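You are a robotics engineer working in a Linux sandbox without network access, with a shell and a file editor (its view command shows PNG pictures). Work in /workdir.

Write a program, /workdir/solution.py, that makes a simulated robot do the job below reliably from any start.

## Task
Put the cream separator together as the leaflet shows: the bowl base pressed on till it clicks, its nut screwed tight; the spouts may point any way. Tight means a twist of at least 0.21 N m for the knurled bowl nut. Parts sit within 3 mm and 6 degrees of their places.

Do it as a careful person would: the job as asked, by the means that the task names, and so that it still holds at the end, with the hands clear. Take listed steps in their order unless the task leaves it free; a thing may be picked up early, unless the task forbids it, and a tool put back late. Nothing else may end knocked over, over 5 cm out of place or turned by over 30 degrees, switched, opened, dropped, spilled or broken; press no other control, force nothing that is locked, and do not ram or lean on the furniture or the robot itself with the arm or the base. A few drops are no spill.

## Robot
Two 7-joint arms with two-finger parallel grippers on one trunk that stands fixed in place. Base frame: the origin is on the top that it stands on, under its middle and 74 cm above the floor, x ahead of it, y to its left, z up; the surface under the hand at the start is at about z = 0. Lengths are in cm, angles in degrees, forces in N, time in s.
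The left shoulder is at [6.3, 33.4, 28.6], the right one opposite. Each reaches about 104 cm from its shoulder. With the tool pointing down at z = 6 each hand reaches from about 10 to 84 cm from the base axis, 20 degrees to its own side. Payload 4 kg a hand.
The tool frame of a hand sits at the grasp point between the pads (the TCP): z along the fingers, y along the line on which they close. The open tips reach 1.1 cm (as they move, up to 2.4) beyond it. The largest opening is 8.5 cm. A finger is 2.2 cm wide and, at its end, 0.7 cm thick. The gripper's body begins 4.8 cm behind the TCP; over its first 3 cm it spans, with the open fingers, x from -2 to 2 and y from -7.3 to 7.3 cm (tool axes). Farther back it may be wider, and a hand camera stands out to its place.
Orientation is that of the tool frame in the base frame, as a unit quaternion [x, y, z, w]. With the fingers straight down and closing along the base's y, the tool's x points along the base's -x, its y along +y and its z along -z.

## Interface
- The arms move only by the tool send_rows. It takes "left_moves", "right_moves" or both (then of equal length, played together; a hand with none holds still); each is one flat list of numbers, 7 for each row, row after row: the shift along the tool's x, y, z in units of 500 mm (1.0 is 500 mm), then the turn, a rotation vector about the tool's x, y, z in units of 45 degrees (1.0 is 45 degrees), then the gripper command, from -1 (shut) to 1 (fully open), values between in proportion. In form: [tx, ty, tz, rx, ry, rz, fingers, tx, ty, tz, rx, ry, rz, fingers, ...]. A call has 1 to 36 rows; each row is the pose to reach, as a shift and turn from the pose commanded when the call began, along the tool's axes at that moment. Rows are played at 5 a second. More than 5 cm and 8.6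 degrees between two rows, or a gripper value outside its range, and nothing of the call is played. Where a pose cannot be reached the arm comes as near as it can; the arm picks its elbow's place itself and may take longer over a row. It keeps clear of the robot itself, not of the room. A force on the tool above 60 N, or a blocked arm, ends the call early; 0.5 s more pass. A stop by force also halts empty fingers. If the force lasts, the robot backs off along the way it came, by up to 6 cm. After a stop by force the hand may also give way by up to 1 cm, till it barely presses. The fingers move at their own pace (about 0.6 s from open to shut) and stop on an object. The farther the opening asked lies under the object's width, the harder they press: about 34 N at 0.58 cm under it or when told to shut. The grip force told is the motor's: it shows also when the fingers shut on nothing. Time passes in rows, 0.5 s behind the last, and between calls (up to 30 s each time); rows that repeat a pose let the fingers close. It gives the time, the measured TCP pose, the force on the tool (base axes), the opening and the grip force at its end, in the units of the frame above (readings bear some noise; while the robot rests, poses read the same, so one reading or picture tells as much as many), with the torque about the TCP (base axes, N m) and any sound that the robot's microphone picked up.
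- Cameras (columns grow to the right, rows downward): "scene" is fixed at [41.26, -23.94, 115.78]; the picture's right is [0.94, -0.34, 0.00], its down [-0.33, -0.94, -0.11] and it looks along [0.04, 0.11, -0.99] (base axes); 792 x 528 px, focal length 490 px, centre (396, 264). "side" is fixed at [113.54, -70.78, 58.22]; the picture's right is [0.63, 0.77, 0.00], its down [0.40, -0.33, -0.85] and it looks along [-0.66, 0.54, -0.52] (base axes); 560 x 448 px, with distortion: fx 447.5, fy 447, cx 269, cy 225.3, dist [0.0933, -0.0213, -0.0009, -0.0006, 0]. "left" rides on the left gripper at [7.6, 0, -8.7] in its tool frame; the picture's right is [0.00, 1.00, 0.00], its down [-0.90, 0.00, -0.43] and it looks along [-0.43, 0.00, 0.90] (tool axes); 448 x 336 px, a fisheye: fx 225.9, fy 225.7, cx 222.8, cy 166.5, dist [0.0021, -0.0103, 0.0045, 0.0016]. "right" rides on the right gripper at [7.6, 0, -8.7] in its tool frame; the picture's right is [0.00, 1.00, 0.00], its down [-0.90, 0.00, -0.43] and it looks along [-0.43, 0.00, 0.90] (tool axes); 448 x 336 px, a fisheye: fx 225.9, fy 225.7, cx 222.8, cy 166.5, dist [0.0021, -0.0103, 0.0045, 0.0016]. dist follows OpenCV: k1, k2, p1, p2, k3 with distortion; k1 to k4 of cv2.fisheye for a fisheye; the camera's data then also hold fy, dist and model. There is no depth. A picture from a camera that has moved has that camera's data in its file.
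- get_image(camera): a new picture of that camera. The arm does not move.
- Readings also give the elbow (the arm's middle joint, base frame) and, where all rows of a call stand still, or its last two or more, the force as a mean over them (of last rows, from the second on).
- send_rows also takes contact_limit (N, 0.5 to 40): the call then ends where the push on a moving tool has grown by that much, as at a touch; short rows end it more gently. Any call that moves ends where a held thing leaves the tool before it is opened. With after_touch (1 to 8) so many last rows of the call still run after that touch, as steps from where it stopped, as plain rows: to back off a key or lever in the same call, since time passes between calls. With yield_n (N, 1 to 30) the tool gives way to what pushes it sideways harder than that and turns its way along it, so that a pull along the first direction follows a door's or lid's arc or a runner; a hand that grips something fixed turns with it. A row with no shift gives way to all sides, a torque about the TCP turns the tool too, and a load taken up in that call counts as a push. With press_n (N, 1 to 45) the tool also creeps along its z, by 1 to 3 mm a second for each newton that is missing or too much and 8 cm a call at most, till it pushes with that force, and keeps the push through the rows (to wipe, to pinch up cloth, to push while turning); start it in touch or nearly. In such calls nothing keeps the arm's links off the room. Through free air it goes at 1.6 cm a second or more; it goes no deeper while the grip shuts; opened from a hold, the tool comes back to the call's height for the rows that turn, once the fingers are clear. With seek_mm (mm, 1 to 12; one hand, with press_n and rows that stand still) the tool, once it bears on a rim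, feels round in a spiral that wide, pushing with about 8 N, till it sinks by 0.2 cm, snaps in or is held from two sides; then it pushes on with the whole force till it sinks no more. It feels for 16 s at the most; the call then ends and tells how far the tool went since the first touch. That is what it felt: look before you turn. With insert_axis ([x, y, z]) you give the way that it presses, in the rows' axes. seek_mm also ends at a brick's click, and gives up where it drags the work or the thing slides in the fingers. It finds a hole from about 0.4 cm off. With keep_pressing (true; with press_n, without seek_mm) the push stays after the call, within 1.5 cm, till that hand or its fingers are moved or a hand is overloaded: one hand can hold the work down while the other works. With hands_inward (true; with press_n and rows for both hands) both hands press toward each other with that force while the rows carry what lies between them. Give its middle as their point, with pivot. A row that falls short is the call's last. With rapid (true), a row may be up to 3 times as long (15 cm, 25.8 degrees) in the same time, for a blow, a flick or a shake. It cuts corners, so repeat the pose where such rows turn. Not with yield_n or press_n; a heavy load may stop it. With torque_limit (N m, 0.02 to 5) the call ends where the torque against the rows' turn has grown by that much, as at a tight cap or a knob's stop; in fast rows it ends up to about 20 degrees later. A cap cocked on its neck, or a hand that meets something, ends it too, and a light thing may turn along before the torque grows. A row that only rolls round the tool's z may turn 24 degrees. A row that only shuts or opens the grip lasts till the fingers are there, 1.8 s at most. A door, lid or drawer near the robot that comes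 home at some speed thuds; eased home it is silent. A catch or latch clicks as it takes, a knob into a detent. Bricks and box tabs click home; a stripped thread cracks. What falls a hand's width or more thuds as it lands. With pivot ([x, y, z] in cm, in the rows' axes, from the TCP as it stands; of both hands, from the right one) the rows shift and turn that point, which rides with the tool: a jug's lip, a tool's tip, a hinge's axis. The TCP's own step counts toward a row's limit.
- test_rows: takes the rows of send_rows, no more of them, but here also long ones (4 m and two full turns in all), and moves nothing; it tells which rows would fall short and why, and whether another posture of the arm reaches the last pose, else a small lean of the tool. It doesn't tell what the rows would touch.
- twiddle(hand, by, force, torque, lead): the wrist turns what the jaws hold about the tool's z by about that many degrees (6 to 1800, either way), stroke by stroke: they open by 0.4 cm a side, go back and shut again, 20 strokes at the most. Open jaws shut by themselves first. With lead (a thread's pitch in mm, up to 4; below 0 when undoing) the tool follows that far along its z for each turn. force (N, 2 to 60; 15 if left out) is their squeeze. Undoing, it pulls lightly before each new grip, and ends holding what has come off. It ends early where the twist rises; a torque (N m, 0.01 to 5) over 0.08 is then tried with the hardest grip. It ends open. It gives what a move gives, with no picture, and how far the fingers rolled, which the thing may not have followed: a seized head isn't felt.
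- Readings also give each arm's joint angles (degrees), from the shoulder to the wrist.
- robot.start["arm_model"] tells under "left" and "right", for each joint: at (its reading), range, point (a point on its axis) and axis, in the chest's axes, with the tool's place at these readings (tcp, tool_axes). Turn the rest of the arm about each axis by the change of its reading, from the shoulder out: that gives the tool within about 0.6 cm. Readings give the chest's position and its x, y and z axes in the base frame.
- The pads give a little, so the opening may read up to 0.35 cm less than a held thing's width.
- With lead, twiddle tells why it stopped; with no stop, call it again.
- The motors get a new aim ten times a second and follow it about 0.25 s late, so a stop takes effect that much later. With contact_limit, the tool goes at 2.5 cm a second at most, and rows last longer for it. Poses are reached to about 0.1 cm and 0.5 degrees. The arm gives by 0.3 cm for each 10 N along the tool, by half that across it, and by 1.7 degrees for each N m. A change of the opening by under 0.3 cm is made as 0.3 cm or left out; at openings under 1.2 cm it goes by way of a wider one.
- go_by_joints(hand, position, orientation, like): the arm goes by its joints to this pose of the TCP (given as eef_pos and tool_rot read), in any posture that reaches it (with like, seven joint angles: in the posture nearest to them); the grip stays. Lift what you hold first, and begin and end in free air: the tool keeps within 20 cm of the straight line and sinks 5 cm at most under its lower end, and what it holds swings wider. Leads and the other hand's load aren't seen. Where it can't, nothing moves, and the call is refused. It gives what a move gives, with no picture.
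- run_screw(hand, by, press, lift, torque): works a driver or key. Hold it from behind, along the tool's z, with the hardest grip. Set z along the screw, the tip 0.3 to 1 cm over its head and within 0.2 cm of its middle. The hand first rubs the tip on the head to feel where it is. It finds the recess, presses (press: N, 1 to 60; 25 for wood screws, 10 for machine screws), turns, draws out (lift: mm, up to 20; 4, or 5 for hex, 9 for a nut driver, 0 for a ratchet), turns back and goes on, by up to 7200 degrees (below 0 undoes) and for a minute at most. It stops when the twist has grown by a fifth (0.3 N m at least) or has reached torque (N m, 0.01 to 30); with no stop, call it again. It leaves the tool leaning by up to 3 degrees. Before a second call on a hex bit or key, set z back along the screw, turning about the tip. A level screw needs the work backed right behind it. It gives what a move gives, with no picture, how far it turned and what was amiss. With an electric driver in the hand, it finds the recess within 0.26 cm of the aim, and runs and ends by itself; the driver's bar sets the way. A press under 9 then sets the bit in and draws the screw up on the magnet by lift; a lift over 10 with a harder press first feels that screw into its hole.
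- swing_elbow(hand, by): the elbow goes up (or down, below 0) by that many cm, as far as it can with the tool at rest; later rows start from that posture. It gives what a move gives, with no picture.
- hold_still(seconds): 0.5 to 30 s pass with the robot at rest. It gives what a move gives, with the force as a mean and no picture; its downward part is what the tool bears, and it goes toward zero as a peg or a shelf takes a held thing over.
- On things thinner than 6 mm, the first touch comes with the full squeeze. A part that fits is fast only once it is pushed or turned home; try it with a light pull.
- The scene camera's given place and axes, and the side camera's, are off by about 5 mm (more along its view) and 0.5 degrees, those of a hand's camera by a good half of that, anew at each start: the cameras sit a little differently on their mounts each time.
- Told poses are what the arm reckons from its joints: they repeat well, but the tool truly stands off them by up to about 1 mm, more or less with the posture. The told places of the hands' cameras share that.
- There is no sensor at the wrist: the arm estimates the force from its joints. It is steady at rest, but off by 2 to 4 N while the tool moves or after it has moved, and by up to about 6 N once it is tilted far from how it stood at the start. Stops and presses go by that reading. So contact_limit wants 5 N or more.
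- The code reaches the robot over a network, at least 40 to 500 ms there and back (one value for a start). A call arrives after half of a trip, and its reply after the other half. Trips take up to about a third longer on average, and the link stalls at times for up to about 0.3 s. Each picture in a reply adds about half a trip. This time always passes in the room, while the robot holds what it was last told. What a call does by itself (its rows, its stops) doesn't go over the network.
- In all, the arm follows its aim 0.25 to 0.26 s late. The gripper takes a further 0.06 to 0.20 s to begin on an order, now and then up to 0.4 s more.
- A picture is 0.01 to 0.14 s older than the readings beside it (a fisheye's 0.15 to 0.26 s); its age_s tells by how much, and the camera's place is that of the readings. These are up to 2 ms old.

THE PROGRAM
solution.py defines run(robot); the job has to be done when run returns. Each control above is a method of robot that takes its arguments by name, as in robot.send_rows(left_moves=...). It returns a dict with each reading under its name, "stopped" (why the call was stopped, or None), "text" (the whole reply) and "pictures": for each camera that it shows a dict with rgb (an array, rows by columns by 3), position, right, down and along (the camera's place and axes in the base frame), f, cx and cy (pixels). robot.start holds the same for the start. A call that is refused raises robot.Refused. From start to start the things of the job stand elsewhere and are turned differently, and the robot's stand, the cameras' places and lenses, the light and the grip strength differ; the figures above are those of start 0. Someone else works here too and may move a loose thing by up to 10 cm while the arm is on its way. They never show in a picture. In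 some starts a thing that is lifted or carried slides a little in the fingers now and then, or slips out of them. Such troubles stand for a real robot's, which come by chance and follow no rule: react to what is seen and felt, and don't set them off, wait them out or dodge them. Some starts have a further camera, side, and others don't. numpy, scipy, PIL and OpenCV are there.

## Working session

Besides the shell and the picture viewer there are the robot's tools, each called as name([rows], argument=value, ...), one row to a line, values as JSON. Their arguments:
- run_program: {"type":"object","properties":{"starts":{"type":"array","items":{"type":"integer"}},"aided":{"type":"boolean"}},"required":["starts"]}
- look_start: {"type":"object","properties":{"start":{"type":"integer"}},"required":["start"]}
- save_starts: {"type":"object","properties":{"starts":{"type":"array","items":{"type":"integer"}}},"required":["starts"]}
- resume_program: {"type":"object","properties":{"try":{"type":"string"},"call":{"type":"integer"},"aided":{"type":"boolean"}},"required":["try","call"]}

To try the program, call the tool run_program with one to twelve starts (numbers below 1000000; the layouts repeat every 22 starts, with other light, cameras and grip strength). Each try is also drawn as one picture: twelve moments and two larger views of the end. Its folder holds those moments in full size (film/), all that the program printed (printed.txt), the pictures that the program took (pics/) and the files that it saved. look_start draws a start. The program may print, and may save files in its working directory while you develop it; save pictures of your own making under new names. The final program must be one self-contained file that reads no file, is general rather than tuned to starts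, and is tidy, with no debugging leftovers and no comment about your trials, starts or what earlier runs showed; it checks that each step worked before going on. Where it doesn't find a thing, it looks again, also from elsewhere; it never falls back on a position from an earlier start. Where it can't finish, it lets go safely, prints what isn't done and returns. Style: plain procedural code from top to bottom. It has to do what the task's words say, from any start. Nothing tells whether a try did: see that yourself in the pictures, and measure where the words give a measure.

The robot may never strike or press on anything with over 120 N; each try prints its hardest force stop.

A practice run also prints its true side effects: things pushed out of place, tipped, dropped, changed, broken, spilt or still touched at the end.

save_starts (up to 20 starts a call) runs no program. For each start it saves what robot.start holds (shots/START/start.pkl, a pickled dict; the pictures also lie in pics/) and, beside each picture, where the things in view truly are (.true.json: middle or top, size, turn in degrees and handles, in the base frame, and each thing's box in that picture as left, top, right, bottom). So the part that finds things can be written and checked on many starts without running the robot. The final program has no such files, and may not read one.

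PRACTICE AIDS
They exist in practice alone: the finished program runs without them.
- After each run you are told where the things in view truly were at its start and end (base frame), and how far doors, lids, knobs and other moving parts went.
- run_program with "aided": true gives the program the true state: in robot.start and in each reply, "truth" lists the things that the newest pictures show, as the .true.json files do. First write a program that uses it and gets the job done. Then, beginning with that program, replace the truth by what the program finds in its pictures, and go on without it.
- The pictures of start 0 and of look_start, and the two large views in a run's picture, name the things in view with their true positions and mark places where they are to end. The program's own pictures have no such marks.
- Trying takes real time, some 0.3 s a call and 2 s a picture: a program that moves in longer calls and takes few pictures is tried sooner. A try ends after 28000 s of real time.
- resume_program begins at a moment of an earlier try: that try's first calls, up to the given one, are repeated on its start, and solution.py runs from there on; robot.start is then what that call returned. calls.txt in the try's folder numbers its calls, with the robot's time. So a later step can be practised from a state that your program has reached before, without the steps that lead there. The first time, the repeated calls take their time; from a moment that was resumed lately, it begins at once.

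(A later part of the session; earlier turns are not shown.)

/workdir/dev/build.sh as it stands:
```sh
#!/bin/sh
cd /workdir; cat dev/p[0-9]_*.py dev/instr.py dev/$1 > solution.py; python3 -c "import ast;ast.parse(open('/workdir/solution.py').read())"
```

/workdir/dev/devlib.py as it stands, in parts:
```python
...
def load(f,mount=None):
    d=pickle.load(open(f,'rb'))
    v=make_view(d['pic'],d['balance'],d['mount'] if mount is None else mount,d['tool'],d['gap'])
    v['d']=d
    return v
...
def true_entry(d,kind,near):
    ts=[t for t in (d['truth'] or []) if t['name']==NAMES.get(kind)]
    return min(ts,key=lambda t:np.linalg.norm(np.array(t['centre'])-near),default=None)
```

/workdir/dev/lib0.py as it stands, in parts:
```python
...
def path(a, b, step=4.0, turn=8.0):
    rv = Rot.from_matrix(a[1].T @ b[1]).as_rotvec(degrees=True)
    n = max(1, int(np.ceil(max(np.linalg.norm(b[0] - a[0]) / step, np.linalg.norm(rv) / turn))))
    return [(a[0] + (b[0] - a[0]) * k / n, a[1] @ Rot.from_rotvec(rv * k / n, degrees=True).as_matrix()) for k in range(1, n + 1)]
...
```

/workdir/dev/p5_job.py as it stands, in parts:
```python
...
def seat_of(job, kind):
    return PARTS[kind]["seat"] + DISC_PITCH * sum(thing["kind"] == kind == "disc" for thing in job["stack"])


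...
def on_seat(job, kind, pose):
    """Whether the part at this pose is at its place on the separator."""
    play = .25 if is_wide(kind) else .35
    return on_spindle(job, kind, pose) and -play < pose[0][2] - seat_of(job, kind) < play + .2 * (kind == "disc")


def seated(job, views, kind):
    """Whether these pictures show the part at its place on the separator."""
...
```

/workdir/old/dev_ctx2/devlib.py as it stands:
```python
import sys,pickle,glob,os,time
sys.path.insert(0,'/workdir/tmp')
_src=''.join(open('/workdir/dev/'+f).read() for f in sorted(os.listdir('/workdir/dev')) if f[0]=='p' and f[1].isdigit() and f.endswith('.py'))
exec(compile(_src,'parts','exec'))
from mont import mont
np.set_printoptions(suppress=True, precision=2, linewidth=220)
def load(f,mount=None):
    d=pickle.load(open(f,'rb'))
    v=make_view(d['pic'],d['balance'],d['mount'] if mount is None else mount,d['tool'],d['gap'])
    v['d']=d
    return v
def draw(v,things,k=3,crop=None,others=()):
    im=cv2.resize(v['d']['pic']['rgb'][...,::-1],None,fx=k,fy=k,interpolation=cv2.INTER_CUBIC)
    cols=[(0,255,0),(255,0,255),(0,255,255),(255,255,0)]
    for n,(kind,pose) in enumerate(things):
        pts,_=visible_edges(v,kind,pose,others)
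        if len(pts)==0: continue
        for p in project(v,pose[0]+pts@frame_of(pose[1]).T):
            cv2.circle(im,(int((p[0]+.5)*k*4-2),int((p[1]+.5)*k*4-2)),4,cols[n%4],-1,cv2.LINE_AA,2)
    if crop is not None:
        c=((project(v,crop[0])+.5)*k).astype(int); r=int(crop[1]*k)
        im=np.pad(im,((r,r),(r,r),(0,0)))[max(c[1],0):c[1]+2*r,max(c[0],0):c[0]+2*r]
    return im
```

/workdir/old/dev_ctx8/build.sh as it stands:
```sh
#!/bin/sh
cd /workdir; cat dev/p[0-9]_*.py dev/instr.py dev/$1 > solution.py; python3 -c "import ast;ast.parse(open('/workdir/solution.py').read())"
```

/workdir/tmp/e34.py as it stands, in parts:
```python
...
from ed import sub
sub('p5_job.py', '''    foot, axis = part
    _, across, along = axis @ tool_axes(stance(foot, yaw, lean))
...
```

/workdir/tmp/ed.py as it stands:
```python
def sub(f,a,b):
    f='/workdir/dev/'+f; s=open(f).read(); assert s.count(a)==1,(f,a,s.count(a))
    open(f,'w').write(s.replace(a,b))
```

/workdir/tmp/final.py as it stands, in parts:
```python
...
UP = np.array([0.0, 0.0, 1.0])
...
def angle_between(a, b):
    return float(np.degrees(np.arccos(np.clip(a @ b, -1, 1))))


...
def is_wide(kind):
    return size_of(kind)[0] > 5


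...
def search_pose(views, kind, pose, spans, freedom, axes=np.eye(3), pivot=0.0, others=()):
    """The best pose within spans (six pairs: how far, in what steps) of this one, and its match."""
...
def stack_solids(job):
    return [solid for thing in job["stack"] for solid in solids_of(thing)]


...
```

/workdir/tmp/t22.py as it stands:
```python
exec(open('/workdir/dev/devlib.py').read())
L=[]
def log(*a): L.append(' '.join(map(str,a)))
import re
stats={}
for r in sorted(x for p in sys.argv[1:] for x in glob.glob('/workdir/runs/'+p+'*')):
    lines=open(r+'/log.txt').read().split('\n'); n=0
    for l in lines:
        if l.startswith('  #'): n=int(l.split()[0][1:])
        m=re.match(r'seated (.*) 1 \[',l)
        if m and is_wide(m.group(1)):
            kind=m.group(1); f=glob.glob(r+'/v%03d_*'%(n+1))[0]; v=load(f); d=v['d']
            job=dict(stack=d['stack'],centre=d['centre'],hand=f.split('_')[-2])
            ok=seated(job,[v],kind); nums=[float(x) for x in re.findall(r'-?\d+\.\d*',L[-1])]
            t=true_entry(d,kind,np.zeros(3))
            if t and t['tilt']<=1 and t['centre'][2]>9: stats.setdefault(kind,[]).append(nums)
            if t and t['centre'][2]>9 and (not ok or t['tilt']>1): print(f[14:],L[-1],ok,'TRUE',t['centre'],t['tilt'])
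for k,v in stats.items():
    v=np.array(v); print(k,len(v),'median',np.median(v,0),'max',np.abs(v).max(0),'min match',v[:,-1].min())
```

```bash
cd /workdir && cat > tmp/t33.py <<'EOF'
exec(open('/workdir/dev/devlib.py').read())
L=[]
def log(*a): L.append(' '.join(map(str,a)))
import re
def seated2(job, views, kind, far, free):
    seat = job["centre"][job["hand"]] + seat_of(job, kind) * UP
    tilt = 6 if is_wide(kind) else 0
    spans = [(far, .2), (far, .2), (1.5, .15), (tilt, 2), (tilt, 2), (0, 1)]
    others = [solid for solid in stack_solids(job) if solid[0] != kind or kind == "disc"]
    pose, match = search_pose(views, kind, (seat, UP), spans, (free, free, 1, 1.5, 1.5, 0), others=others)
    return '%s t%.1f m%.2f %s'%(pose[0]-seat, angle_between(pose[1],UP), match, 'ok' if match > .45 and on_seat(job, kind, pose) else 'NO')
for r in sorted(x for p in sys.argv[1:] for x in glob.glob('/workdir/runs/'+p+'*')):
    txt=open(r+'/log.txt').read()
    if 'seated tank 3' not in txt: continue
    fs=sorted(glob.glob(r+'/v*_tapplug.pkl'))[-3:]
    vs=[load(f) for f in fs]; d=vs[0]['d']
    job=dict(stack=d['stack'],centre=d['centre'],hand=fs[0].split('_')[-2])
    t=true_entry(d,'tank',np.zeros(3))
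    print(r[-12:], (np.array(t['centre'])-job['centre'][job['hand']], t['tilt']) if t else None, '|', seated2(job,vs,'tank',0,.1),'|',seated2(job,vs,'tank',.2,.3))
EOF
time python3 tmp/t33.py 023 022
```

```text
022_start120 (array([-0.16,  0.02, 23.  ]), 0) | [-0.09 -0.08  0.03] t1.3 m0.71 ok | [-0.24 -0.16 -0.56] t5.2 m0.71 NO
022_start121 (array([ 0.07,  0.09, 23.  ]), 0) | [-0.04 -0.01  0.1 ] t1.1 m0.73 ok | [-0.04 -0.01  0.1 ] t1.2 m0.73 ok
022_start122 (array([-0.06, -0.03, 23.  ]), 0) | [-0.07 -0.13  0.01] t1.4 m0.71 ok | [-0.02 -0.19  0.04] t1.6 m0.72 ok
022_start123 (array([ 0.03, -0.06, 23.  ]), 0) | [-0.04 -0.1   0.06] t0.8 m0.71 ok | [-0.05 -0.1   0.06] t0.9 m0.72 ok
022_start124 (array([-0.03, -0.03, 23.  ]), 0) | [-0.04 -0.02  0.06] t1.4 m0.77 ok | [-0.04 -0.02  0.06] t1.5 m0.77 ok
022_start125 (array([-0.13, -0.06, 23.  ]), 0) | [-0.06 -0.1   0.06] t1.2 m0.73 ok | [-0.07 -0.11  0.06] t1.2 m0.73 ok
022_start126 (array([-0.03, -0.02, 23.  ]), 0) | [-0.03  0.04  0.05] t1.5 m0.71 ok | [-0.03  0.04  0.05] t1.5 m0.71 ok
022_start127 (array([ 0.  ,  0.05, 23.  ]), 0) | [-0.05 -0.01  0.05] t1.3 m0.75 ok | [-0.06 -0.01  0.05] t1.4 m0.75 ok
022_start128 (array([-0.06, -0.05, 23.  ]), 0) | [-0.05  0.01  0.05] t1.1 m0.77 ok | [-0.05  0.01  0.05] t1.1 m0.77 ok
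022_start129 (array([ 0.05, -0.15, 23.  ]), 0) | [-0.   -0.1   0.07] t1.6 m0.76 ok | [-0.   -0.11  0.07] t1.6 m0.76 ok
023_start130 (array([ 0.2 , -0.25, 23.  ]), 0) | [-0.06  0.02 -0.65] t3.8 m0.75 NO | [-0.06 -0.22  0.16] t0.4 m0.75 ok
023_start135 (array([-0.09, -0.28, 23.  ]), 0) | [-0.03 -0.02 -0.19] t0.7 m0.66 ok | [-0.1  -0.22  0.08] t1.3 m0.77 ok
023_start137 (array([-0.23, -0.39, 23.  ]), 0) | [-0.15 -0.06 -0.26] t1.6 m0.54 NO | [-0.27 -0.33  0.02] t1.4 m0.69 ok
023_start138 (array([ 0.09, -0.01, 23.  ]), 0) | [ 0.06 -0.01  0.07] t1.7 m0.77 ok | [ 0.07 -0.01  0.07] t1.7 m0.77 ok
023_start139 (array([ 0.29,  0.2 , 23.  ]), 0) | [ 0.04  0.04 -0.32] t5.1 m0.69 NO | [0.2  0.07 0.06] t1.5 m0.77 ok
real	0m43.092s
user	0m39.911s
sys	0m1.054s
```

```bash
cd /workdir && cat > tmp/e35.py <<'EOF'
import sys; sys.path.insert(0,'tmp')
from ed import sub
sub('p5_job.py', '''    tilt = 6 if is_wide(kind) else 0
    spans = [(0, 1), (0, 1), (1.5, .15), (tilt, 2), (tilt, 2), (0, 1)]
    others = [solid for solid in stack_solids(job) if solid[0] != kind or kind == "disc"]
    pose, match = search_pose(views, kind, (seat, UP), spans, (.1, .1, 1, 1.5, 1.5, 0), others=others)
    log('seated', kind, len(views), pose[0] - seat, 'tilt %.1f' % angle_between(pose[1], UP), 'match %.2f' % match)
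''', '''    tilt, play = (6, .2) if is_wide(kind) else (0, 0)
    freedom = (.1 + play, .1 + play, 1, 1.5, 1.5, 0)
    others = [solid for solid in stack_solids(job) if solid[0] != kind or kind == "disc"]
    (pose, match), amiss = (search_pose(views, kind, (seat, UP), spans, freedom, others=others) for spans in (
        [(play, .2)] * 2 + [(0, 1)] * 4, [(0, 1), (0, 1), (1.5, .15), (tilt, 2), (tilt, 2), (0, 1)]))
    if amiss[1] > match + .02 * is_wide(kind):
        pose, match = amiss
    log('seated', kind, len(views), pose[0] - seat, 'tilt %.1f' % angle_between(pose[1], UP), 'match %.2f' % match)
''')
EOF
python3 tmp/e35.py
cat > tmp/t33.py <<'EOF'
exec(open('/workdir/dev/devlib.py').read())
L=[]
def log(*a): L.append(' '.join(map(str,a)))
import re
for r in sorted(x for p in sys.argv[1:] for x in glob.glob('/workdir/runs/'+p+'*')):
    if not os.path.exists(r+'/log.txt'): continue
    txt=open(r+'/log.txt').read()
    if 'seated tank 3' not in txt: continue
    fs=sorted(glob.glob(r+'/v*_tapplug.pkl'))[-3:]
    vs=[load(f) for f in fs]; d=vs[0]['d']
    job=dict(stack=d['stack'],centre=d['centre'],hand=fs[0].split('_')[-2])
    t=true_entry(d,'tank',np.zeros(3))
    a=seated(job,vs,'tank'); b=seated(job,vs,'tap plug')
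    print(r[-12:], ((np.array(t['centre'])-job['centre'][job['hand']]).round(2).tolist(), t['tilt']) if t else None, '|', a, L[-2][13:], b, L[-1][17:])
EOF
python3 tmp/t33.py 023 022 020 > tmp/o1.txt & python3 tmp/t22.py 020 022 023 019 018 > tmp/o2.txt 2>&1; wait; cat tmp/o1.txt tmp/o2.txt | cut -c1-200
```

```text
020_start100 ([0.04, -0.01, 23.0], 0) | True  [ 0.   -0.11  0.08] tilt 1.3 match 0.73 True  [ 0.02 -0.06  0.04] tilt 0.9 match 0.70
020_start101 ([0.03, 0.02, 23.0], 0) | True  [-0.01 -0.08  0.04] tilt 1.1 match 0.77 True  [ 0.01 -0.03 -0.03] tilt 0.6 match 0.76
020_start102 ([-0.02, -0.02, 23.0], 0) | True  [-0.06  0.06  0.03] tilt 1.2 match 0.75 True  [-0.02  0.06 -0.05] tilt 0.2 match 0.77
020_start103 ([0.08, 0.02, 23.0], 0) | True  [-0.08 -0.01  0.06] tilt 1.4 match 0.79 True  [-0.03 -0.02 -0.02] tilt 0.1 match 0.78
020_start104 ([-0.06, -0.0, 23.0], 0) | True  [-0.04 -0.1   0.04] tilt 1.5 match 0.76 True  [-0.04 -0.03  0.02] tilt 1.0 match 0.73
020_start105 ([0.09, 0.12, 23.0], 0) | True  [-0.03 -0.03  0.05] tilt 0.7 match 0.78 True  [ 0.01 -0.02 -0.01] tilt 0.6 match 0.78
020_start106 ([-0.03, -0.07, 23.0], 0) | True  [-0.04  0.03  0.07] tilt 1.2 match 0.77 True  [0.01 0.02 0.02] tilt 0.2 match 0.79
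020_start107 ([0.05, 0.0, 23.0], 0) | True  [-0.08 -0.07  0.04] tilt 1.8 match 0.74 True  [-0.02 -0.01 -0.03] tilt 0.5 match 0.77
020_start108 ([0.09, 0.05, 23.0], 0) | True  [-0.02  0.02  0.05] tilt 1.5 match 0.78 True  [-0.    0.03 -0.02] tilt 0.1 match 0.78
020_start109 ([0.11, -0.07, 23.0], 0) | True  [-0.09 -0.04  0.01] tilt 1.8 match 0.74 True  [-0.01 -0.01 -0.05] tilt 0.4 match 0.75
022_start120 ([-0.16, 0.02, 23.0], 0) | True  [-0.09 -0.09  0.03] tilt 1.4 match 0.72 True  [ 0.   -0.04 -0.01] tilt 0.4 match 0.79
022_start121 ([0.07, 0.09, 23.0], 0) | True  [-0.04 -0.01  0.1 ] tilt 1.2 match 0.73 True  [-0.02  0.01  0.02] tilt 0.3 match 0.74
022_start122 ([-0.06, -0.03, 23.0], 0) | True  [-0.04 -0.18  0.03] tilt 1.5 match 0.72 True  [ 0.   -0.05 -0.04] tilt 0.5 match 0.78
022_start123 ([0.03, -0.06, 23.0], 0) | True  [-0.05 -0.1   0.05] tilt 0.9 match 0.72 True  [-0.   -0.01  0.01] tilt 0.5 match 0.77
022_start124 ([-0.03, -0.03, 23.0], 0) | True  [-0.04 -0.02  0.06] tilt 1.5 match 0.77 True  [ 0.02  0.01 -0.  ] tilt 0.7 match 0.76
022_start125 ([-0.13, -0.06, 23.0], 0) | True  [-0.07 -0.12  0.05] tilt 1.4 match 0.73 True  [-0.01 -0.08 -0.04] tilt 0.4 match 0.77
022_start126 ([-0.03, -0.02, 23.0], 0) | True  [-0.03  0.04  0.05] tilt 1.5 match 0.71 True  [ 0.    0.02 -0.04] tilt 0.3 match 0.73
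022_start127 ([0.0, 0.05, 23.0], 0) | True  [-0.06 -0.01  0.05] tilt 1.4 match 0.75 True  [-0.01  0.04 -0.02] tilt 0.9 match 0.77
022_start128 ([-0.06, -0.05, 23.0], 0) | True  [-0.05  0.01  0.05] tilt 1.1 match 0.77 True  [ 0.03  0.01 -0.02] tilt 0.1 match 0.78
022_start129 ([0.05, -0.15, 23.0], 0) | True  [-0.01 -0.1   0.07] tilt 1.5 match 0.75 True  [ 0.03 -0.04 -0.02] tilt 0.3 match 0.76
023_start130 ([0.2, -0.25, 23.0], 0) | True  [-0.06 -0.22  0.16] tilt 0.4 match 0.75 True  [-0.01 -0.11 -0.12] tilt 0.5 match 0.74
023_start135 ([-0.09, -0.28, 23.0], 0) | True  [-0.1  -0.22  0.08] tilt 1.3 match 0.77 False  [ 0.01 -0.06 -1.13] tilt 0.8 match 0.29
023_start137 ([-0.23, -0.39, 23.0], 0) | False  [-0.21 -0.4   0.16] tilt 1.4 match 0.73 False  [ 0.07 -0.07 -0.15] tilt 0.5 match 0.28
023_start138 ([0.09, -0.01, 23.0], 0) | True  [ 0.07 -0.    0.08] tilt 1.4 match 0.76 False  [-0.04 -0.05 -0.09] tilt 0.5 match 0.28
023_start139 ([0.29, 0.2, 23.0], 0) | True  [0.21 0.07 0.07] tilt 1.4 match 0.77 True  [0.24 0.06 0.02] tilt 0.4 match 0.75
019_start2/v120_right_creamspout.pkl seated cream spout 1 [ 0.02 -0.51  0.25] tilt 4.4 match 0.81 False TRUE [38.0, -23.0, 14.8] 5
019_start2/v165_right_floatchamber.pkl seated float chamber 1 [ 0.02 -0.15  0.28] tilt 5.3 match 0.86 False TRUE [36.1, -24.9, 18.5] 5
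019_start5/v214_right_floatchamber.pkl seated float chamber 1 [ 0.04 -0.12  0.34] tilt 5.6 match 0.84 False TRUE [41.0, -30.0, 18.6] 6
019_start5/v290_right_tank.pkl seated tank 1 [-0.   -0.17  0.38] tilt 6.6 match 0.74 False TRUE [41.0, -29.8, 23.2] 5
019_start9/v135_right_tank.pkl seated tank 1 [-0.37 -0.07 -0.  ] tilt 0.5 match 0.16 False TRUE [39.9, -11.4, 23.4] 13
019_start9/v193_right_tank.pkl seated tank 1 [ 0.05  0.18 -0.13] tilt 0.2 match 0.12 False TRUE [43.0, -13.4, 9.8] 0
020_start100/v409_left_tank.pkl seated tank 1 [-0.1   0.16 -0.47] tilt 0.3 match 0.75 False TRUE [39.7, -9.9, 23.0] 0
skim spout 41 median [0.07 0.07 0.08 0.2  0.86] max [0.16 0.16 0.14 0.4  0.88] min match 0.82
cream spout 37 median [0.06 0.05 0.03 0.2  0.83] max [0.17 0.18 0.07 0.9  0.88] min match 0.64
float chamber 33 median [0.01 0.02 0.01 0.3  0.84] max [0.14 0.14 0.06 0.7  0.87] min match 0.79
tank 34 median [0.06 0.01 0.06 1.1  0.74] max [0.24 0.25 0.47 1.9  0.77] min match 0.12
```

```bash
cd /workdir && cat > tmp/e36.py <<'EOF'
import sys; sys.path.insert(0,'tmp')
from ed import sub
sub('p5_job.py', '''    (pose, match), amiss = (search_pose(views, kind, (seat, UP), spans, freedom, others=others) for spans in (
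        [(play, .2)] * 2 + [(0, 1)] * 4, [(0, 1), (0, 1), (1.5, .15), (tilt, 2), (tilt, 2), (0, 1)]))
    if amiss[1] > match + .02 * is_wide(kind):
        pose, match = amiss
''', '''    spans = [(0, 1), (0, 1), (1.5, .15), (tilt, 2), (tilt, 2), (0, 1)]
    amiss = search_pose(views, kind, (seat, UP), spans, freedom, others=others)
    home = search_pose(views, kind, (seat, UP), [(play, .2)] * 2 + [(0, 1)] * 4, freedom, others=others)
    pose, match = amiss if amiss[1] > home[1] + .02 * is_wide(kind) else home
''')
EOF
python3 tmp/e36.py; grep -n "seated tank" runs/020_start100/log.txt; cat > dev/plan.py <<'EOF'
BOWL = ['base','distributor','disc','necked disc','hood','nut']
UPPER = ['skim spout','cream spout','float chamber','float','tank','tap plug']
PLANS = {140+i: dict(skip=BOWL, drop=['float','tap plug'], rows=r) for i, r in enumerate([(1,12),(1,6),(4,12),(2,9),(4,12)])}
PLANS.update({145+i: dict(drop=['base','distributor','necked disc','hood','nut'], stop='skim spout', rows=r) for i, r in enumerate([(1,12),(1,6),(4,12),(2,9),(4,12)])})
EOF
sh dev/build.sh e6.py
```

```text
523:seated tank 1 [-0.09  0.15 -0.47] tilt 0.4 match 0.74
527:seated tank 3 [ 0.03 -0.05  0.08] tilt 1.5 match 0.79
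560:seated tank 3 [ 0.01 -0.1   0.08] tilt 1.3 match 0.73
```

run_program(starts=[140,141,142,143,144,145,146,147,148,149], aided=true)

```text
start 140: the program ran to its end; ended at 505 s after 246 calls; force stops 0; side effects: none; picture: runs/024_start140/film.png
truly, at the start (base frame, cm): bowl distributor middle [32.0, -54.7, 3.0], turned 87.0 degrees; bowl disc middle [54.3, -67.8, 3.5], turned 90.0 degrees; bowl disc middle [54.3, -60.3, 3.5], turned 90.0 degrees; bowl disc middle [54.3, -52.8, 3.5], turned 90.0 degrees; bowl disc middle [54.3, -45.3, 3.5], turned 90.0 degrees; bowl disc middle [46.7, -67.8, 3.5], turned 90.0 degrees; bowl disc middle [46.7, -60.3, 3.5], turned 90.0 degrees; bowl disc middle [46.7, -52.8, 3.5], turned 90.0 degrees; necked disc middle [36.5, -62.6, 1.7], turned 73.0 degrees; bowl hood middle [34.8, -72.6, 3.9], turned 58.0 degrees; skim milk spout middle [53.3, -18.5, 3.7], turned -91.0 degrees; cream spout middle [50.6, 9.0, 2.4], turned -93.0 degrees; float chamber middle [31.8, -18.3, 1.7], turned 118.0 degrees; milk float middle [51.7, -37.1, 1.2], turned 87.0 degrees; milk tank middle [30.1, 8.2, 3.6], turned 78.0 degrees; tap plug middle [46.7, -45.3, 5.1], turned 90.0 degrees
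truly, at the end (base frame, cm): bowl distributor middle [32.0, -54.7, 3.0], turned 87.0 degrees; bowl disc middle [54.3, -67.8, 3.5], turned 90.0 degrees; bowl disc middle [54.3, -60.3, 3.5], turned 90.0 degrees; bowl disc middle [54.3, -52.8, 3.5], turned 90.0 degrees; bowl disc middle [54.3, -45.3, 3.5], turned 90.0 degrees; bowl disc middle [46.7, -67.8, 3.5], turned 90.0 degrees; bowl disc middle [46.7, -60.3, 3.5], turned 90.0 degrees; bowl disc middle [46.7, -52.8, 3.5], turned 90.0 degrees; necked disc middle [36.5, -62.6, 1.7], turned 73.0 degrees; bowl hood middle [34.8, -72.6, 3.9], turned 58.0 degrees; skim milk spout middle [38.0, -30.7, 9.3], turned -166.0 degrees; cream spout middle [38.1, -30.9, 14.8], turned -162.0 degrees; float chamber middle [41.1, -30.0, 18.3], turned 78.0 degrees; milk float middle [41.0, -30.0, 18.7], turned -139.0 degrees; milk tank middle [41.0, -30.1, 23.0], turned 27.0 degrees; tap plug middle [40.9, -30.0, 24.1], turned 128.0 degrees
The separator is put together.

start 141: the program ran to its end; ended at 394 s after 212 calls; force stops 0; side effects: none; picture: runs/024_start141/film.png
truly, at the start (base frame, cm): bowl distributor middle [37.5, -35.2, 3.0], turned 101.0 degrees; bowl disc middle [79.2, -30.7, 3.5], turned 135.0 degrees; bowl disc middle [73.9, -25.4, 3.5], turned 135.0 degrees; bowl disc middle [68.6, -20.1, 3.5], turned 135.0 degrees; bowl disc middle [63.3, -14.8, 3.5], turned 135.0 degrees; bowl disc middle [73.9, -36.1, 3.5], turned 135.0 degrees; bowl disc middle [68.6, -30.8, 3.5], turned 135.0 degrees; bowl disc middle [63.3, -25.5, 3.5], turned 135.0 degrees; necked disc middle [45.5, -45.1, 1.7], turned 165.0 degrees; bowl hood middle [70.0, -48.7, 3.9], turned 146.0 degrees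; skim milk spout middle [44.0, 3.9, 3.7], turned -43.0 degrees; cream spout middle [31.4, 18.9, 2.4], turned -45.0 degrees; float chamber middle [29.2, -4.1, 1.7], turned 124.0 degrees; milk float middle [53.6, -8.8, 1.2], turned 148.0 degrees; milk tank middle [15.3, 7.4, 3.6], turned 128.0 degrees; tap plug middle [57.9, -20.2, 5.1], turned 135.0 degrees
truly, at the end (base frame, cm): bowl distributor middle [37.5, -35.2, 3.0], turned 101.0 degrees; bowl disc middle [79.2, -30.7, 3.5], turned 135.0 degrees; bowl disc middle [73.9, -25.4, 3.5], turned 135.0 degrees; bowl disc middle [68.6, -20.1, 3.5], turned 135.0 degrees; bowl disc middle [63.3, -14.8, 3.5], turned 135.0 degrees; bowl disc middle [73.9, -36.1, 3.5], turned 135.0 degrees; bowl disc middle [68.6, -30.8, 3.5], turned 135.0 degrees; bowl disc middle [63.3, -25.5, 3.5], turned 135.0 degrees; necked disc middle [45.5, -45.1, 1.7], turned 165.0 degrees; bowl hood middle [70.0, -48.7, 3.9], turned 146.0 degrees; skim milk spout middle [40.7, -15.3, 9.3], turned -143.0 degrees; cream spout middle [40.6, -15.3, 14.8], turned -144.0 degrees; float chamber middle [43.1, -13.4, 18.3], turned 99.0 degrees; milk float middle [43.1, -13.5, 18.7], turned 162.0 degrees; milk tank middle [43.1, -13.3, 23.0], turned 79.0 degrees; tap plug middle [43.1, -13.4, 24.1], turned 151.0 degrees
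The separator is put together.

start 142: the program ran to its end; ended at 921 s after 269 calls; force stops 0; side effects: none; picture: runs/024_start142/film.png
truly, at the start (base frame, cm): bowl distributor middle [33.1, -49.9, 3.0], turned 76.0 degrees; bowl disc middle [49.3, -62.7, 3.5], turned 90.0 degrees; bowl disc middle [49.3, -55.2, 3.5], turned 90.0 degrees; bowl disc middle [49.3, -47.7, 3.5], turned 90.0 degrees; bowl disc middle [49.3, -40.2, 3.5], turned 90.0 degrees; bowl disc middle [41.7, -62.7, 3.5], turned 90.0 degrees; bowl disc middle [41.7, -55.2, 3.5], turned 90.0 degrees; bowl disc middle [41.7, -47.7, 3.5], turned 90.0 degrees; necked disc middle [30.8, -59.1, 1.7], turned 88.0 degrees; bowl hood middle [31.8, -70.9, 3.9], turned 60.0 degrees; skim milk spout middle [47.7, -12.1, 3.7], turned -96.0 degrees; cream spout middle [48.3, 12.5, 2.4], turned -95.0 degrees; float chamber middle [20.9, -10.7, 1.7], turned 65.0 degrees; milk float middle [46.2, -31.0, 1.2], turned 90.0 degrees; milk tank middle [24.4, 13.0, 3.6], turned 110.0 degrees; tap plug middle [41.7, -40.2, 5.1], turned 90.0 degrees
truly, at the end (base frame, cm): bowl distributor middle [33.1, -49.9, 3.0], turned 76.0 degrees; bowl disc middle [49.3, -62.7, 3.5], turned 90.0 degrees; bowl disc middle [49.3, -55.2, 3.5], turned 90.0 degrees; bowl disc middle [49.3, -47.7, 3.5], turned 90.0 degrees; bowl disc middle [49.3, -40.2, 3.5], turned 90.0 degrees; bowl disc middle [41.7, -62.7, 3.5], turned 90.0 degrees; bowl disc middle [41.7, -55.2, 3.5], turned 90.0 degrees; bowl disc middle [41.7, -47.7, 3.5], turned 90.0 degrees; necked disc middle [30.8, -59.1, 1.7], turned 88.0 degrees; bowl hood middle [31.8, -70.9, 3.9], turned 60.0 degrees; skim milk spout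 middle [35.4, -28.0, 9.3], turned -100.0 degrees; cream spout middle [35.4, -28.0, 14.8], turned -102.0 degrees; float chamber middle [36.0, -25.1, 18.3], turned 10.0 degrees; milk float middle [36.0, -25.2, 18.7], turned 95.0 degrees; milk tank middle [36.1, -25.2, 23.0], turned 57.0 degrees; tap plug middle [29.0, -33.9, 1.1], turned 129.0 degrees
Not done, still to be fitted: tap plug

start 143: the program ran to its end; ended at 485 s after 263 calls; force stops 0; side effects: none; picture: runs/024_start143/film.png
truly, at the start (base frame, cm): bowl distributor middle [17.1, -47.6, 3.0], turned 113.0 degrees; bowl disc middle [44.3, -67.8, 3.5], turned 90.0 degrees; bowl disc middle [44.3, -60.3, 3.5], turned 90.0 degrees; bowl disc middle [44.3, -52.8, 3.5], turned 90.0 degrees; bowl disc middle [44.3, -45.3, 3.5], turned 90.0 degrees; bowl disc middle [36.7, -67.8, 3.5], turned 90.0 degrees; bowl disc middle [36.7, -60.3, 3.5], turned 90.0 degrees; bowl disc middle [36.7, -52.8, 3.5], turned 90.0 degrees; necked disc middle [24.0, -60.2, 1.7], turned 118.0 degrees; bowl hood middle [28.3, -75.8, 3.9], turned 95.0 degrees; skim milk spout middle [43.6, -19.5, 3.7], turned -102.0 degrees; cream spout middle [38.7, 4.9, 2.4], turned -73.0 degrees; float chamber middle [16.6, -12.3, 1.7], turned 114.0 degrees; milk float middle [41.8, -37.0, 1.2], turned 95.0 degrees; milk tank middle [18.3, 6.4, 3.6], turned 91.0 degrees; tap plug middle [36.7, -45.3, 5.1], turned 90.0 degrees
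truly, at the end (base frame, cm): bowl distributor middle [17.1, -47.6, 3.0], turned 113.0 degrees; bowl disc middle [44.3, -67.8, 3.5], turned 90.0 degrees; bowl disc middle [44.3, -60.3, 3.5], turned 90.0 degrees; bowl disc middle [44.3, -52.8, 3.5], turned 90.0 degrees; bowl disc middle [44.3, -45.3, 3.5], turned 90.0 degrees; bowl disc middle [36.7, -67.8, 3.5], turned 90.0 degrees; bowl disc middle [36.7, -60.3, 3.5], turned 90.0 degrees; bowl disc middle [36.7, -52.8, 3.5], turned 90.0 degrees; necked disc middle [24.0, -60.2, 1.7], turned 118.0 degrees; bowl hood middle [28.3, -75.8, 3.9], turned 95.0 degrees; skim milk spout middle [28.0, -30.5, 9.3], turned -170.0 degrees; cream spout middle [28.0, -30.2, 14.8], turned -175.0 degrees; float chamber middle [31.1, -30.1, 18.3], turned 38.0 degrees; milk float middle [31.1, -30.2, 18.7], turned 108.0 degrees; milk tank middle [31.0, -30.1, 23.0], turned 30.0 degrees; tap plug middle [31.0, -30.1, 24.1], turned 33.0 degrees
The separator is put together.

start 144: the program ran to its end; ended at 662 s after 234 calls; force stops 0; side effects: none; picture: runs/024_start144/film.png
truly, at the start (base frame, cm): bowl distributor middle [43.9, -35.5, 3.0], turned 126.0 degrees; bowl disc middle [75.7, -27.2, 3.5], turned 135.0 degrees; bowl disc middle [70.4, -21.9, 3.5], turned 135.0 degrees; bowl disc middle [65.1, -16.6, 3.5], turned 135.0 degrees; bowl disc middle [59.8, -11.3, 3.5], turned 135.0 degrees; bowl disc middle [70.3, -32.5, 3.5], turned 135.0 degrees; bowl disc middle [65.0, -27.2, 3.5], turned 135.0 degrees; bowl disc middle [59.7, -21.9, 3.5], turned 135.0 degrees; necked disc middle [53.9, -39.2, 1.7], turned 126.0 degrees; bowl hood middle [67.0, -43.7, 3.9], turned 121.0 degrees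; skim milk spout middle [42.1, 7.9, 3.7], turned -53.0 degrees; cream spout middle [22.7, 25.5, 2.4], turned -44.0 degrees; float chamber middle [17.0, -7.7, 1.7], turned 122.0 degrees; milk float middle [51.1, -5.8, 1.2], turned 117.0 degrees; milk tank middle [10.2, 13.5, 3.6], turned 139.0 degrees; tap plug middle [54.4, -16.6, 5.1], turned 135.0 degrees
truly, at the end (base frame, cm): bowl distributor middle [43.9, -35.5, 3.0], turned 126.0 degrees; bowl disc middle [75.7, -27.2, 3.5], turned 135.0 degrees; bowl disc middle [70.4, -21.9, 3.5], turned 135.0 degrees; bowl disc middle [65.1, -16.6, 3.5], turned 135.0 degrees; bowl disc middle [59.8, -11.3, 3.5], turned 135.0 degrees; bowl disc middle [70.3, -32.5, 3.5], turned 135.0 degrees; bowl disc middle [65.0, -27.2, 3.5], turned 135.0 degrees; bowl disc middle [59.7, -21.9, 3.5], turned 135.0 degrees; necked disc middle [53.9, -39.2, 1.7], turned 126.0 degrees; bowl hood middle [67.0, -43.7, 3.9], turned 121.0 degrees; skim milk spout middle [36.9, -11.5, 9.3], turned -150.0 degrees; cream spout middle [36.9, -11.4, 14.8], turned -151.0 degrees; float chamber middle [39.6, -9.8, 18.3], turned 130.0 degrees; milk float middle [39.5, -9.8, 18.7], turned 42.0 degrees; milk tank middle [39.6, -9.7, 23.0], turned 165.0 degrees; tap plug middle [48.4, -11.6, 1.1], turned 159.0 degrees
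Not done, still to be fitted: tap plug

start 145: the program ran to its end; ended at 459 s after 112 calls; force stops 0; side effects: none; picture: runs/024_start145/film.png
truly, at the start (base frame, cm): bowl distributor middle [38.0, -53.7, 3.0], turned 77.0 degrees; bowl disc middle [54.3, -67.8, 3.5], turned 90.0 degrees; bowl disc middle [54.3, -60.3, 3.5], turned 90.0 degrees; bowl disc middle [54.3, -52.8, 3.5], turned 90.0 degrees; bowl disc middle [54.3, -45.3, 3.5], turned 90.0 degrees; bowl disc middle [46.7, -67.8, 3.5], turned 90.0 degrees; bowl disc middle [46.7, -60.3, 3.5], turned 90.0 degrees; bowl disc middle [46.7, -52.8, 3.5], turned 90.0 degrees; necked disc middle [30.9, -63.0, 1.7], turned 53.0 degrees; bowl hood middle [36.7, -76.5, 3.9], turned 113.0 degrees; skim milk spout middle [54.5, -20.5, 3.7], turned -103.0 degrees; cream spout middle [50.6, 6.3, 2.4], turned -87.0 degrees; float chamber middle [24.4, -17.2, 1.7], turned 99.0 degrees; milk float middle [50.8, -36.7, 1.2], turned 87.0 degrees; milk tank middle [27.1, 3.7, 3.6], turned 86.0 degrees; tap plug middle [46.7, -45.3, 5.1], turned 90.0 degrees
truly, at the end (base frame, cm): bowl distributor middle [38.0, -53.7, 3.0], turned 77.0 degrees; bowl disc middle [54.3, -67.8, 3.5], turned 90.0 degrees; bowl disc middle [54.3, -60.3, 3.5], turned 90.0 degrees; bowl disc middle [54.3, -52.8, 3.5], turned 90.0 degrees; bowl disc middle [54.3, -45.3, 3.5], turned 90.0 degrees; bowl disc middle [46.7, -67.8, 3.5], turned 90.0 degrees; bowl disc middle [46.7, -60.3, 3.5], turned 90.0 degrees; bowl disc middle [46.7, -52.8, 3.5], turned 90.0 degrees; necked disc middle [30.9, -63.0, 1.7], turned 53.0 degrees; bowl hood middle [36.7, -76.5, 3.9], turned 113.0 degrees; skim milk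 spout middle [54.5, -20.5, 3.7], turned -103.0 degrees; cream spout middle [50.6, 6.3, 2.4], turned -87.0 degrees; float chamber middle [24.4, -17.2, 1.7], turned 99.0 degrees; milk float middle [50.8, -36.7, 1.2], turned 87.0 degrees; milk tank middle [27.1, 3.7, 3.6], turned 86.0 degrees; tap plug middle [46.7, -45.3, 5.1], turned 90.0 degrees
Not done, still to be fitted: base, distributor, disc, disc, disc, disc, disc, disc, disc, necked disc, hood, nut, skim spout, cream spout, float chamber, float, tank, tap plug

start 146: the program ran to its end; ended at 415 s after 102 calls; force stops 0; side effects: none; picture: runs/024_start146/film.png
truly, at the start (base frame, cm): bowl distributor middle [36.1, -53.0, 3.0], turned 75.0 degrees; bowl disc middle [54.3, -67.7, 3.5], turned 90.0 degrees; bowl disc middle [54.3, -60.2, 3.5], turned 90.0 degrees; bowl disc middle [54.3, -52.7, 3.5], turned 90.0 degrees; bowl disc middle [54.3, -45.2, 3.5], turned 90.0 degrees; bowl disc middle [46.7, -67.7, 3.5], turned 90.0 degrees; bowl disc middle [46.7, -60.2, 3.5], turned 90.0 degrees; bowl disc middle [46.7, -52.7, 3.5], turned 90.0 degrees; necked disc middle [29.9, -62.6, 1.7], turned 64.0 degrees; bowl hood middle [31.7, -72.6, 3.9], turned 113.0 degrees; skim milk spout middle [52.4, -18.7, 3.7], turned -97.0 degrees; cream spout middle [46.1, 7.2, 2.4], turned -82.0 degrees; float chamber middle [36.5, -14.2, 1.7], turned 85.0 degrees; milk float middle [52.8, -33.6, 1.2], turned 72.0 degrees; milk tank middle [25.4, 5.7, 3.6], turned 118.0 degrees; tap plug middle [46.7, -45.2, 5.1], turned 90.0 degrees
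truly, at the end (base frame, cm): bowl distributor middle [36.1, -53.0, 3.0], turned 75.0 degrees; bowl disc middle [54.3, -67.7, 3.5], turned 90.0 degrees; bowl disc middle [54.3, -60.2, 3.5], turned 90.0 degrees; bowl disc middle [54.3, -52.7, 3.5], turned 90.0 degrees; bowl disc middle [54.3, -45.2, 3.5], turned 90.0 degrees; bowl disc middle [46.7, -67.7, 3.5], turned 90.0 degrees; bowl disc middle [46.7, -60.2, 3.5], turned 90.0 degrees; bowl disc middle [46.7, -52.7, 3.5], turned 90.0 degrees; necked disc middle [29.9, -62.6, 1.7], turned 64.0 degrees; bowl hood middle [31.7, -72.6, 3.9], turned 113.0 degrees; skim milk spout middle [52.4, -18.7, 3.7], turned -97.0 degrees; cream spout middle [46.1, 7.2, 2.4], turned -82.0 degrees; float chamber middle [36.5, -14.2, 1.7], turned 85.0 degrees; milk float middle [52.8, -33.6, 1.2], turned 72.0 degrees; milk tank middle [25.4, 5.7, 3.6], turned 118.0 degrees; tap plug middle [46.7, -45.2, 5.1], turned 90.0 degrees
Not done, still to be fitted: base, distributor, disc, disc, disc, disc, disc, disc, disc, necked disc, hood, nut, skim spout, cream spout, float chamber, float, tank, tap plug

start 147: the program ran to its end; ended at 352 s after 92 calls; force stops 0; side effects: none; picture: runs/024_start147/film.png
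truly, at the start (base frame, cm): bowl distributor middle [34.8, 5.6, 3.0], turned 107.0 degrees; bowl disc middle [54.3, -7.8, 3.5], turned 90.0 degrees; bowl disc middle [54.3, -0.3, 3.5], turned 90.0 degrees; bowl disc middle [54.3, 7.2, 3.5], turned 90.0 degrees; bowl disc middle [54.3, 14.7, 3.5], turned 90.0 degrees; bowl disc middle [46.7, -7.8, 3.5], turned 90.0 degrees; bowl disc middle [46.7, -0.3, 3.5], turned 90.0 degrees; bowl disc middle [46.7, 7.2, 3.5], turned 90.0 degrees; necked disc middle [33.4, -3.4, 1.7], turned 75.0 degrees; bowl hood middle [32.1, -13.2, 3.9], turned 86.0 degrees; skim milk spout middle [52.1, 41.8, 3.7], turned -93.0 degrees; cream spout middle [54.1, 63.4, 2.4], turned -74.0 degrees; float chamber middle [30.1, 40.2, 1.7], turned 59.0 degrees; milk float middle [55.3, 23.1, 1.2], turned 92.0 degrees; milk tank middle [34.1, 69.4, 3.6], turned 102.0 degrees; tap plug middle [46.7, 14.7, 5.1], turned 90.0 degrees
truly, at the end (base frame, cm): bowl distributor middle [34.8, 5.6, 3.0], turned 107.0 degrees; bowl disc middle [54.3, -7.8, 3.5], turned 90.0 degrees; bowl disc middle [54.3, -0.3, 3.5], turned 90.0 degrees; bowl disc middle [54.3, 7.2, 3.5], turned 90.0 degrees; bowl disc middle [54.3, 14.7, 3.5], turned 90.0 degrees; bowl disc middle [46.7, -7.8, 3.5], turned 90.0 degrees; bowl disc middle [46.7, -0.3, 3.5], turned 90.0 degrees; bowl disc middle [46.7, 7.2, 3.5], turned 90.0 degrees; necked disc middle [33.4, -3.4, 1.7], turned 75.0 degrees; bowl hood middle [32.1, -13.2, 3.9], turned 86.0 degrees; skim milk spout middle [52.1, 41.8, 3.7], turned -93.0 degrees; cream spout middle [54.1, 63.4, 2.4], turned -74.0 degrees; float chamber middle [30.1, 40.2, 1.7], turned 59.0 degrees; milk float middle [55.3, 23.1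, 1.2], turned 92.0 degrees; milk tank middle [34.1, 69.4, 3.6], turned 102.0 degrees; tap plug middle [46.7, 14.7, 5.1], turned 90.0 degrees
Not done, still to be fitted: base, distributor, disc, disc, disc, disc, disc, disc, disc, necked disc, hood, nut, skim spout, cream spout, float chamber, float, tank, tap plug

start 148: the program ran to its end; ended at 1335 s after 556 calls; force stops 0; side effects: sep nut on the floor; picture: runs/024_start148/film.png
truly, at the start (base frame, cm): bowl distributor middle [36.3, -50.2, 3.0], turned 97.0 degrees; bowl disc middle [54.3, -67.8, 3.5], turned 90.0 degrees; bowl disc middle [54.3, -60.3, 3.5], turned 90.0 degrees; bowl disc middle [54.3, -52.8, 3.5], turned 90.0 degrees; bowl disc middle [54.3, -45.3, 3.5], turned 90.0 degrees; bowl disc middle [46.7, -67.8, 3.5], turned 90.0 degrees; bowl disc middle [46.7, -60.3, 3.5], turned 90.0 degrees; bowl disc middle [46.7, -52.8, 3.5], turned 90.0 degrees; necked disc middle [31.5, -64.2, 1.7], turned 78.0 degrees; bowl hood middle [37.1, -73.9, 3.9], turned 101.0 degrees; skim milk spout middle [52.4, -17.3, 3.7], turned -94.0 degrees; cream spout middle [44.5, 8.8, 2.4], turned -75.0 degrees; float chamber middle [23.8, -18.1, 1.7], turned 92.0 degrees; milk float middle [55.5, -35.4, 1.2], turned 95.0 degrees; milk tank middle [26.1, 5.5, 3.6], turned 97.0 degrees; tap plug middle [46.7, -45.3, 5.1], turned 90.0 degrees
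truly, at the end (base frame, cm): bowl distributor middle [41.0, -30.1, 10.7], turned -173.0 degrees; bowl disc middle [41.0, -30.0, 11.8], turned 134.0 degrees; bowl disc middle [41.0, -30.0, 10.8], turned 154.0 degrees; bowl disc middle [41.0, -30.1, 9.8], turned 143.0 degrees; bowl disc middle [41.0, -30.1, 8.8], turned 143.0 degrees; bowl disc middle [41.0, -30.0, 11.3], turned 139.0 degrees; bowl disc middle [41.0, -30.0, 10.3], turned 141.0 degrees; bowl disc middle [41.0, -30.1, 9.3], turned 51.0 degrees; necked disc middle [41.0, -30.0, 13.0], turned 139.0 degrees; bowl hood middle [40.9, -30.0, 11.6], turned 162.0 degrees; skim milk spout middle [52.4, -17.3, 3.7], turned -94.0 degrees; cream spout middle [44.5, 8.8, 2.4], turned -75.0 degrees; float chamber middle [23.8, -18.1, 1.7], turned 92.0 degrees; milk float middle [55.5, -35.4, 1.2], turned 95.0 degrees; milk tank middle [26.1, 5.5, 3.6], turned 97.0 degrees; tap plug middle [46.7, -45.3, 5.1], turned 90.0 degrees
Not done, still to be fitted: nut, skim spout, cream spout, float chamber, float, tank, tap plug

start 149: the program ran to its end; ended at 366 s after 94 calls; force stops 0; side effects: none; picture: runs/024_start149/film.png
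truly, at the start (base frame, cm): bowl distributor middle [30.8, -55.8, 3.0], turned 96.0 degrees; bowl disc middle [54.3, -67.8, 3.5], turned 90.0 degrees; bowl disc middle [54.3, -60.3, 3.5], turned 90.0 degrees; bowl disc middle [54.3, -52.8, 3.5], turned 90.0 degrees; bowl disc middle [54.3, -45.3, 3.5], turned 90.0 degrees; bowl disc middle [46.7, -67.8, 3.5], turned 90.0 degrees; bowl disc middle [46.7, -60.3, 3.5], turned 90.0 degrees; bowl disc middle [46.7, -52.8, 3.5], turned 90.0 degrees; necked disc middle [30.0, -64.8, 1.7], turned 80.0 degrees; bowl hood middle [31.5, -74.8, 3.9], turned 67.0 degrees; skim milk spout middle [53.0, -17.7, 3.7], turned -95.0 degrees; cream spout middle [49.1, 8.5, 2.4], turned -73.0 degrees; float chamber middle [24.5, -17.8, 1.7], turned 119.0 degrees; milk float middle [50.3, -37.5, 1.2], turned 91.0 degrees; milk tank middle [25.0, 6.3, 3.6], turned 59.0 degrees; tap plug middle [46.7, -45.3, 5.1], turned 90.0 degrees
truly, at the end (base frame, cm): bowl distributor middle [30.8, -55.8, 3.0], turned 96.0 degrees; bowl disc middle [54.3, -67.8, 3.5], turned 90.0 degrees; bowl disc middle [54.3, -60.3, 3.5], turned 90.0 degrees; bowl disc middle [54.3, -52.8, 3.5], turned 90.0 degrees; bowl disc middle [54.3, -45.3, 3.5], turned 90.0 degrees; bowl disc middle [46.7, -67.8, 3.5], turned 90.0 degrees; bowl disc middle [46.7, -60.3, 3.5], turned 90.0 degrees; bowl disc middle [46.7, -52.8, 3.5], turned 90.0 degrees; necked disc middle [30.0, -64.8, 1.7], turned 80.0 degrees; bowl hood middle [31.5, -74.8, 3.9], turned 67.0 degrees; skim milk spout middle [53.0, -17.7, 3.7], turned -95.0 degrees; cream spout middle [49.1, 8.5, 2.4], turned -73.0 degrees; float chamber middle [24.5, -17.8, 1.7], turned 119.0 degrees; milk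 float middle [50.3, -37.5, 1.2], turned 91.0 degrees; milk tank middle [25.0, 6.3, 3.6], turned 59.0 degrees; tap plug middle [46.7, -45.3, 5.1], turned 90.0 degrees
Not done, still to be fitted: base, distributor, disc, disc, disc, disc, disc, disc, disc, necked disc, hood, nut, skim spout, cream spout, float chamber, float, tank, tap plug
```

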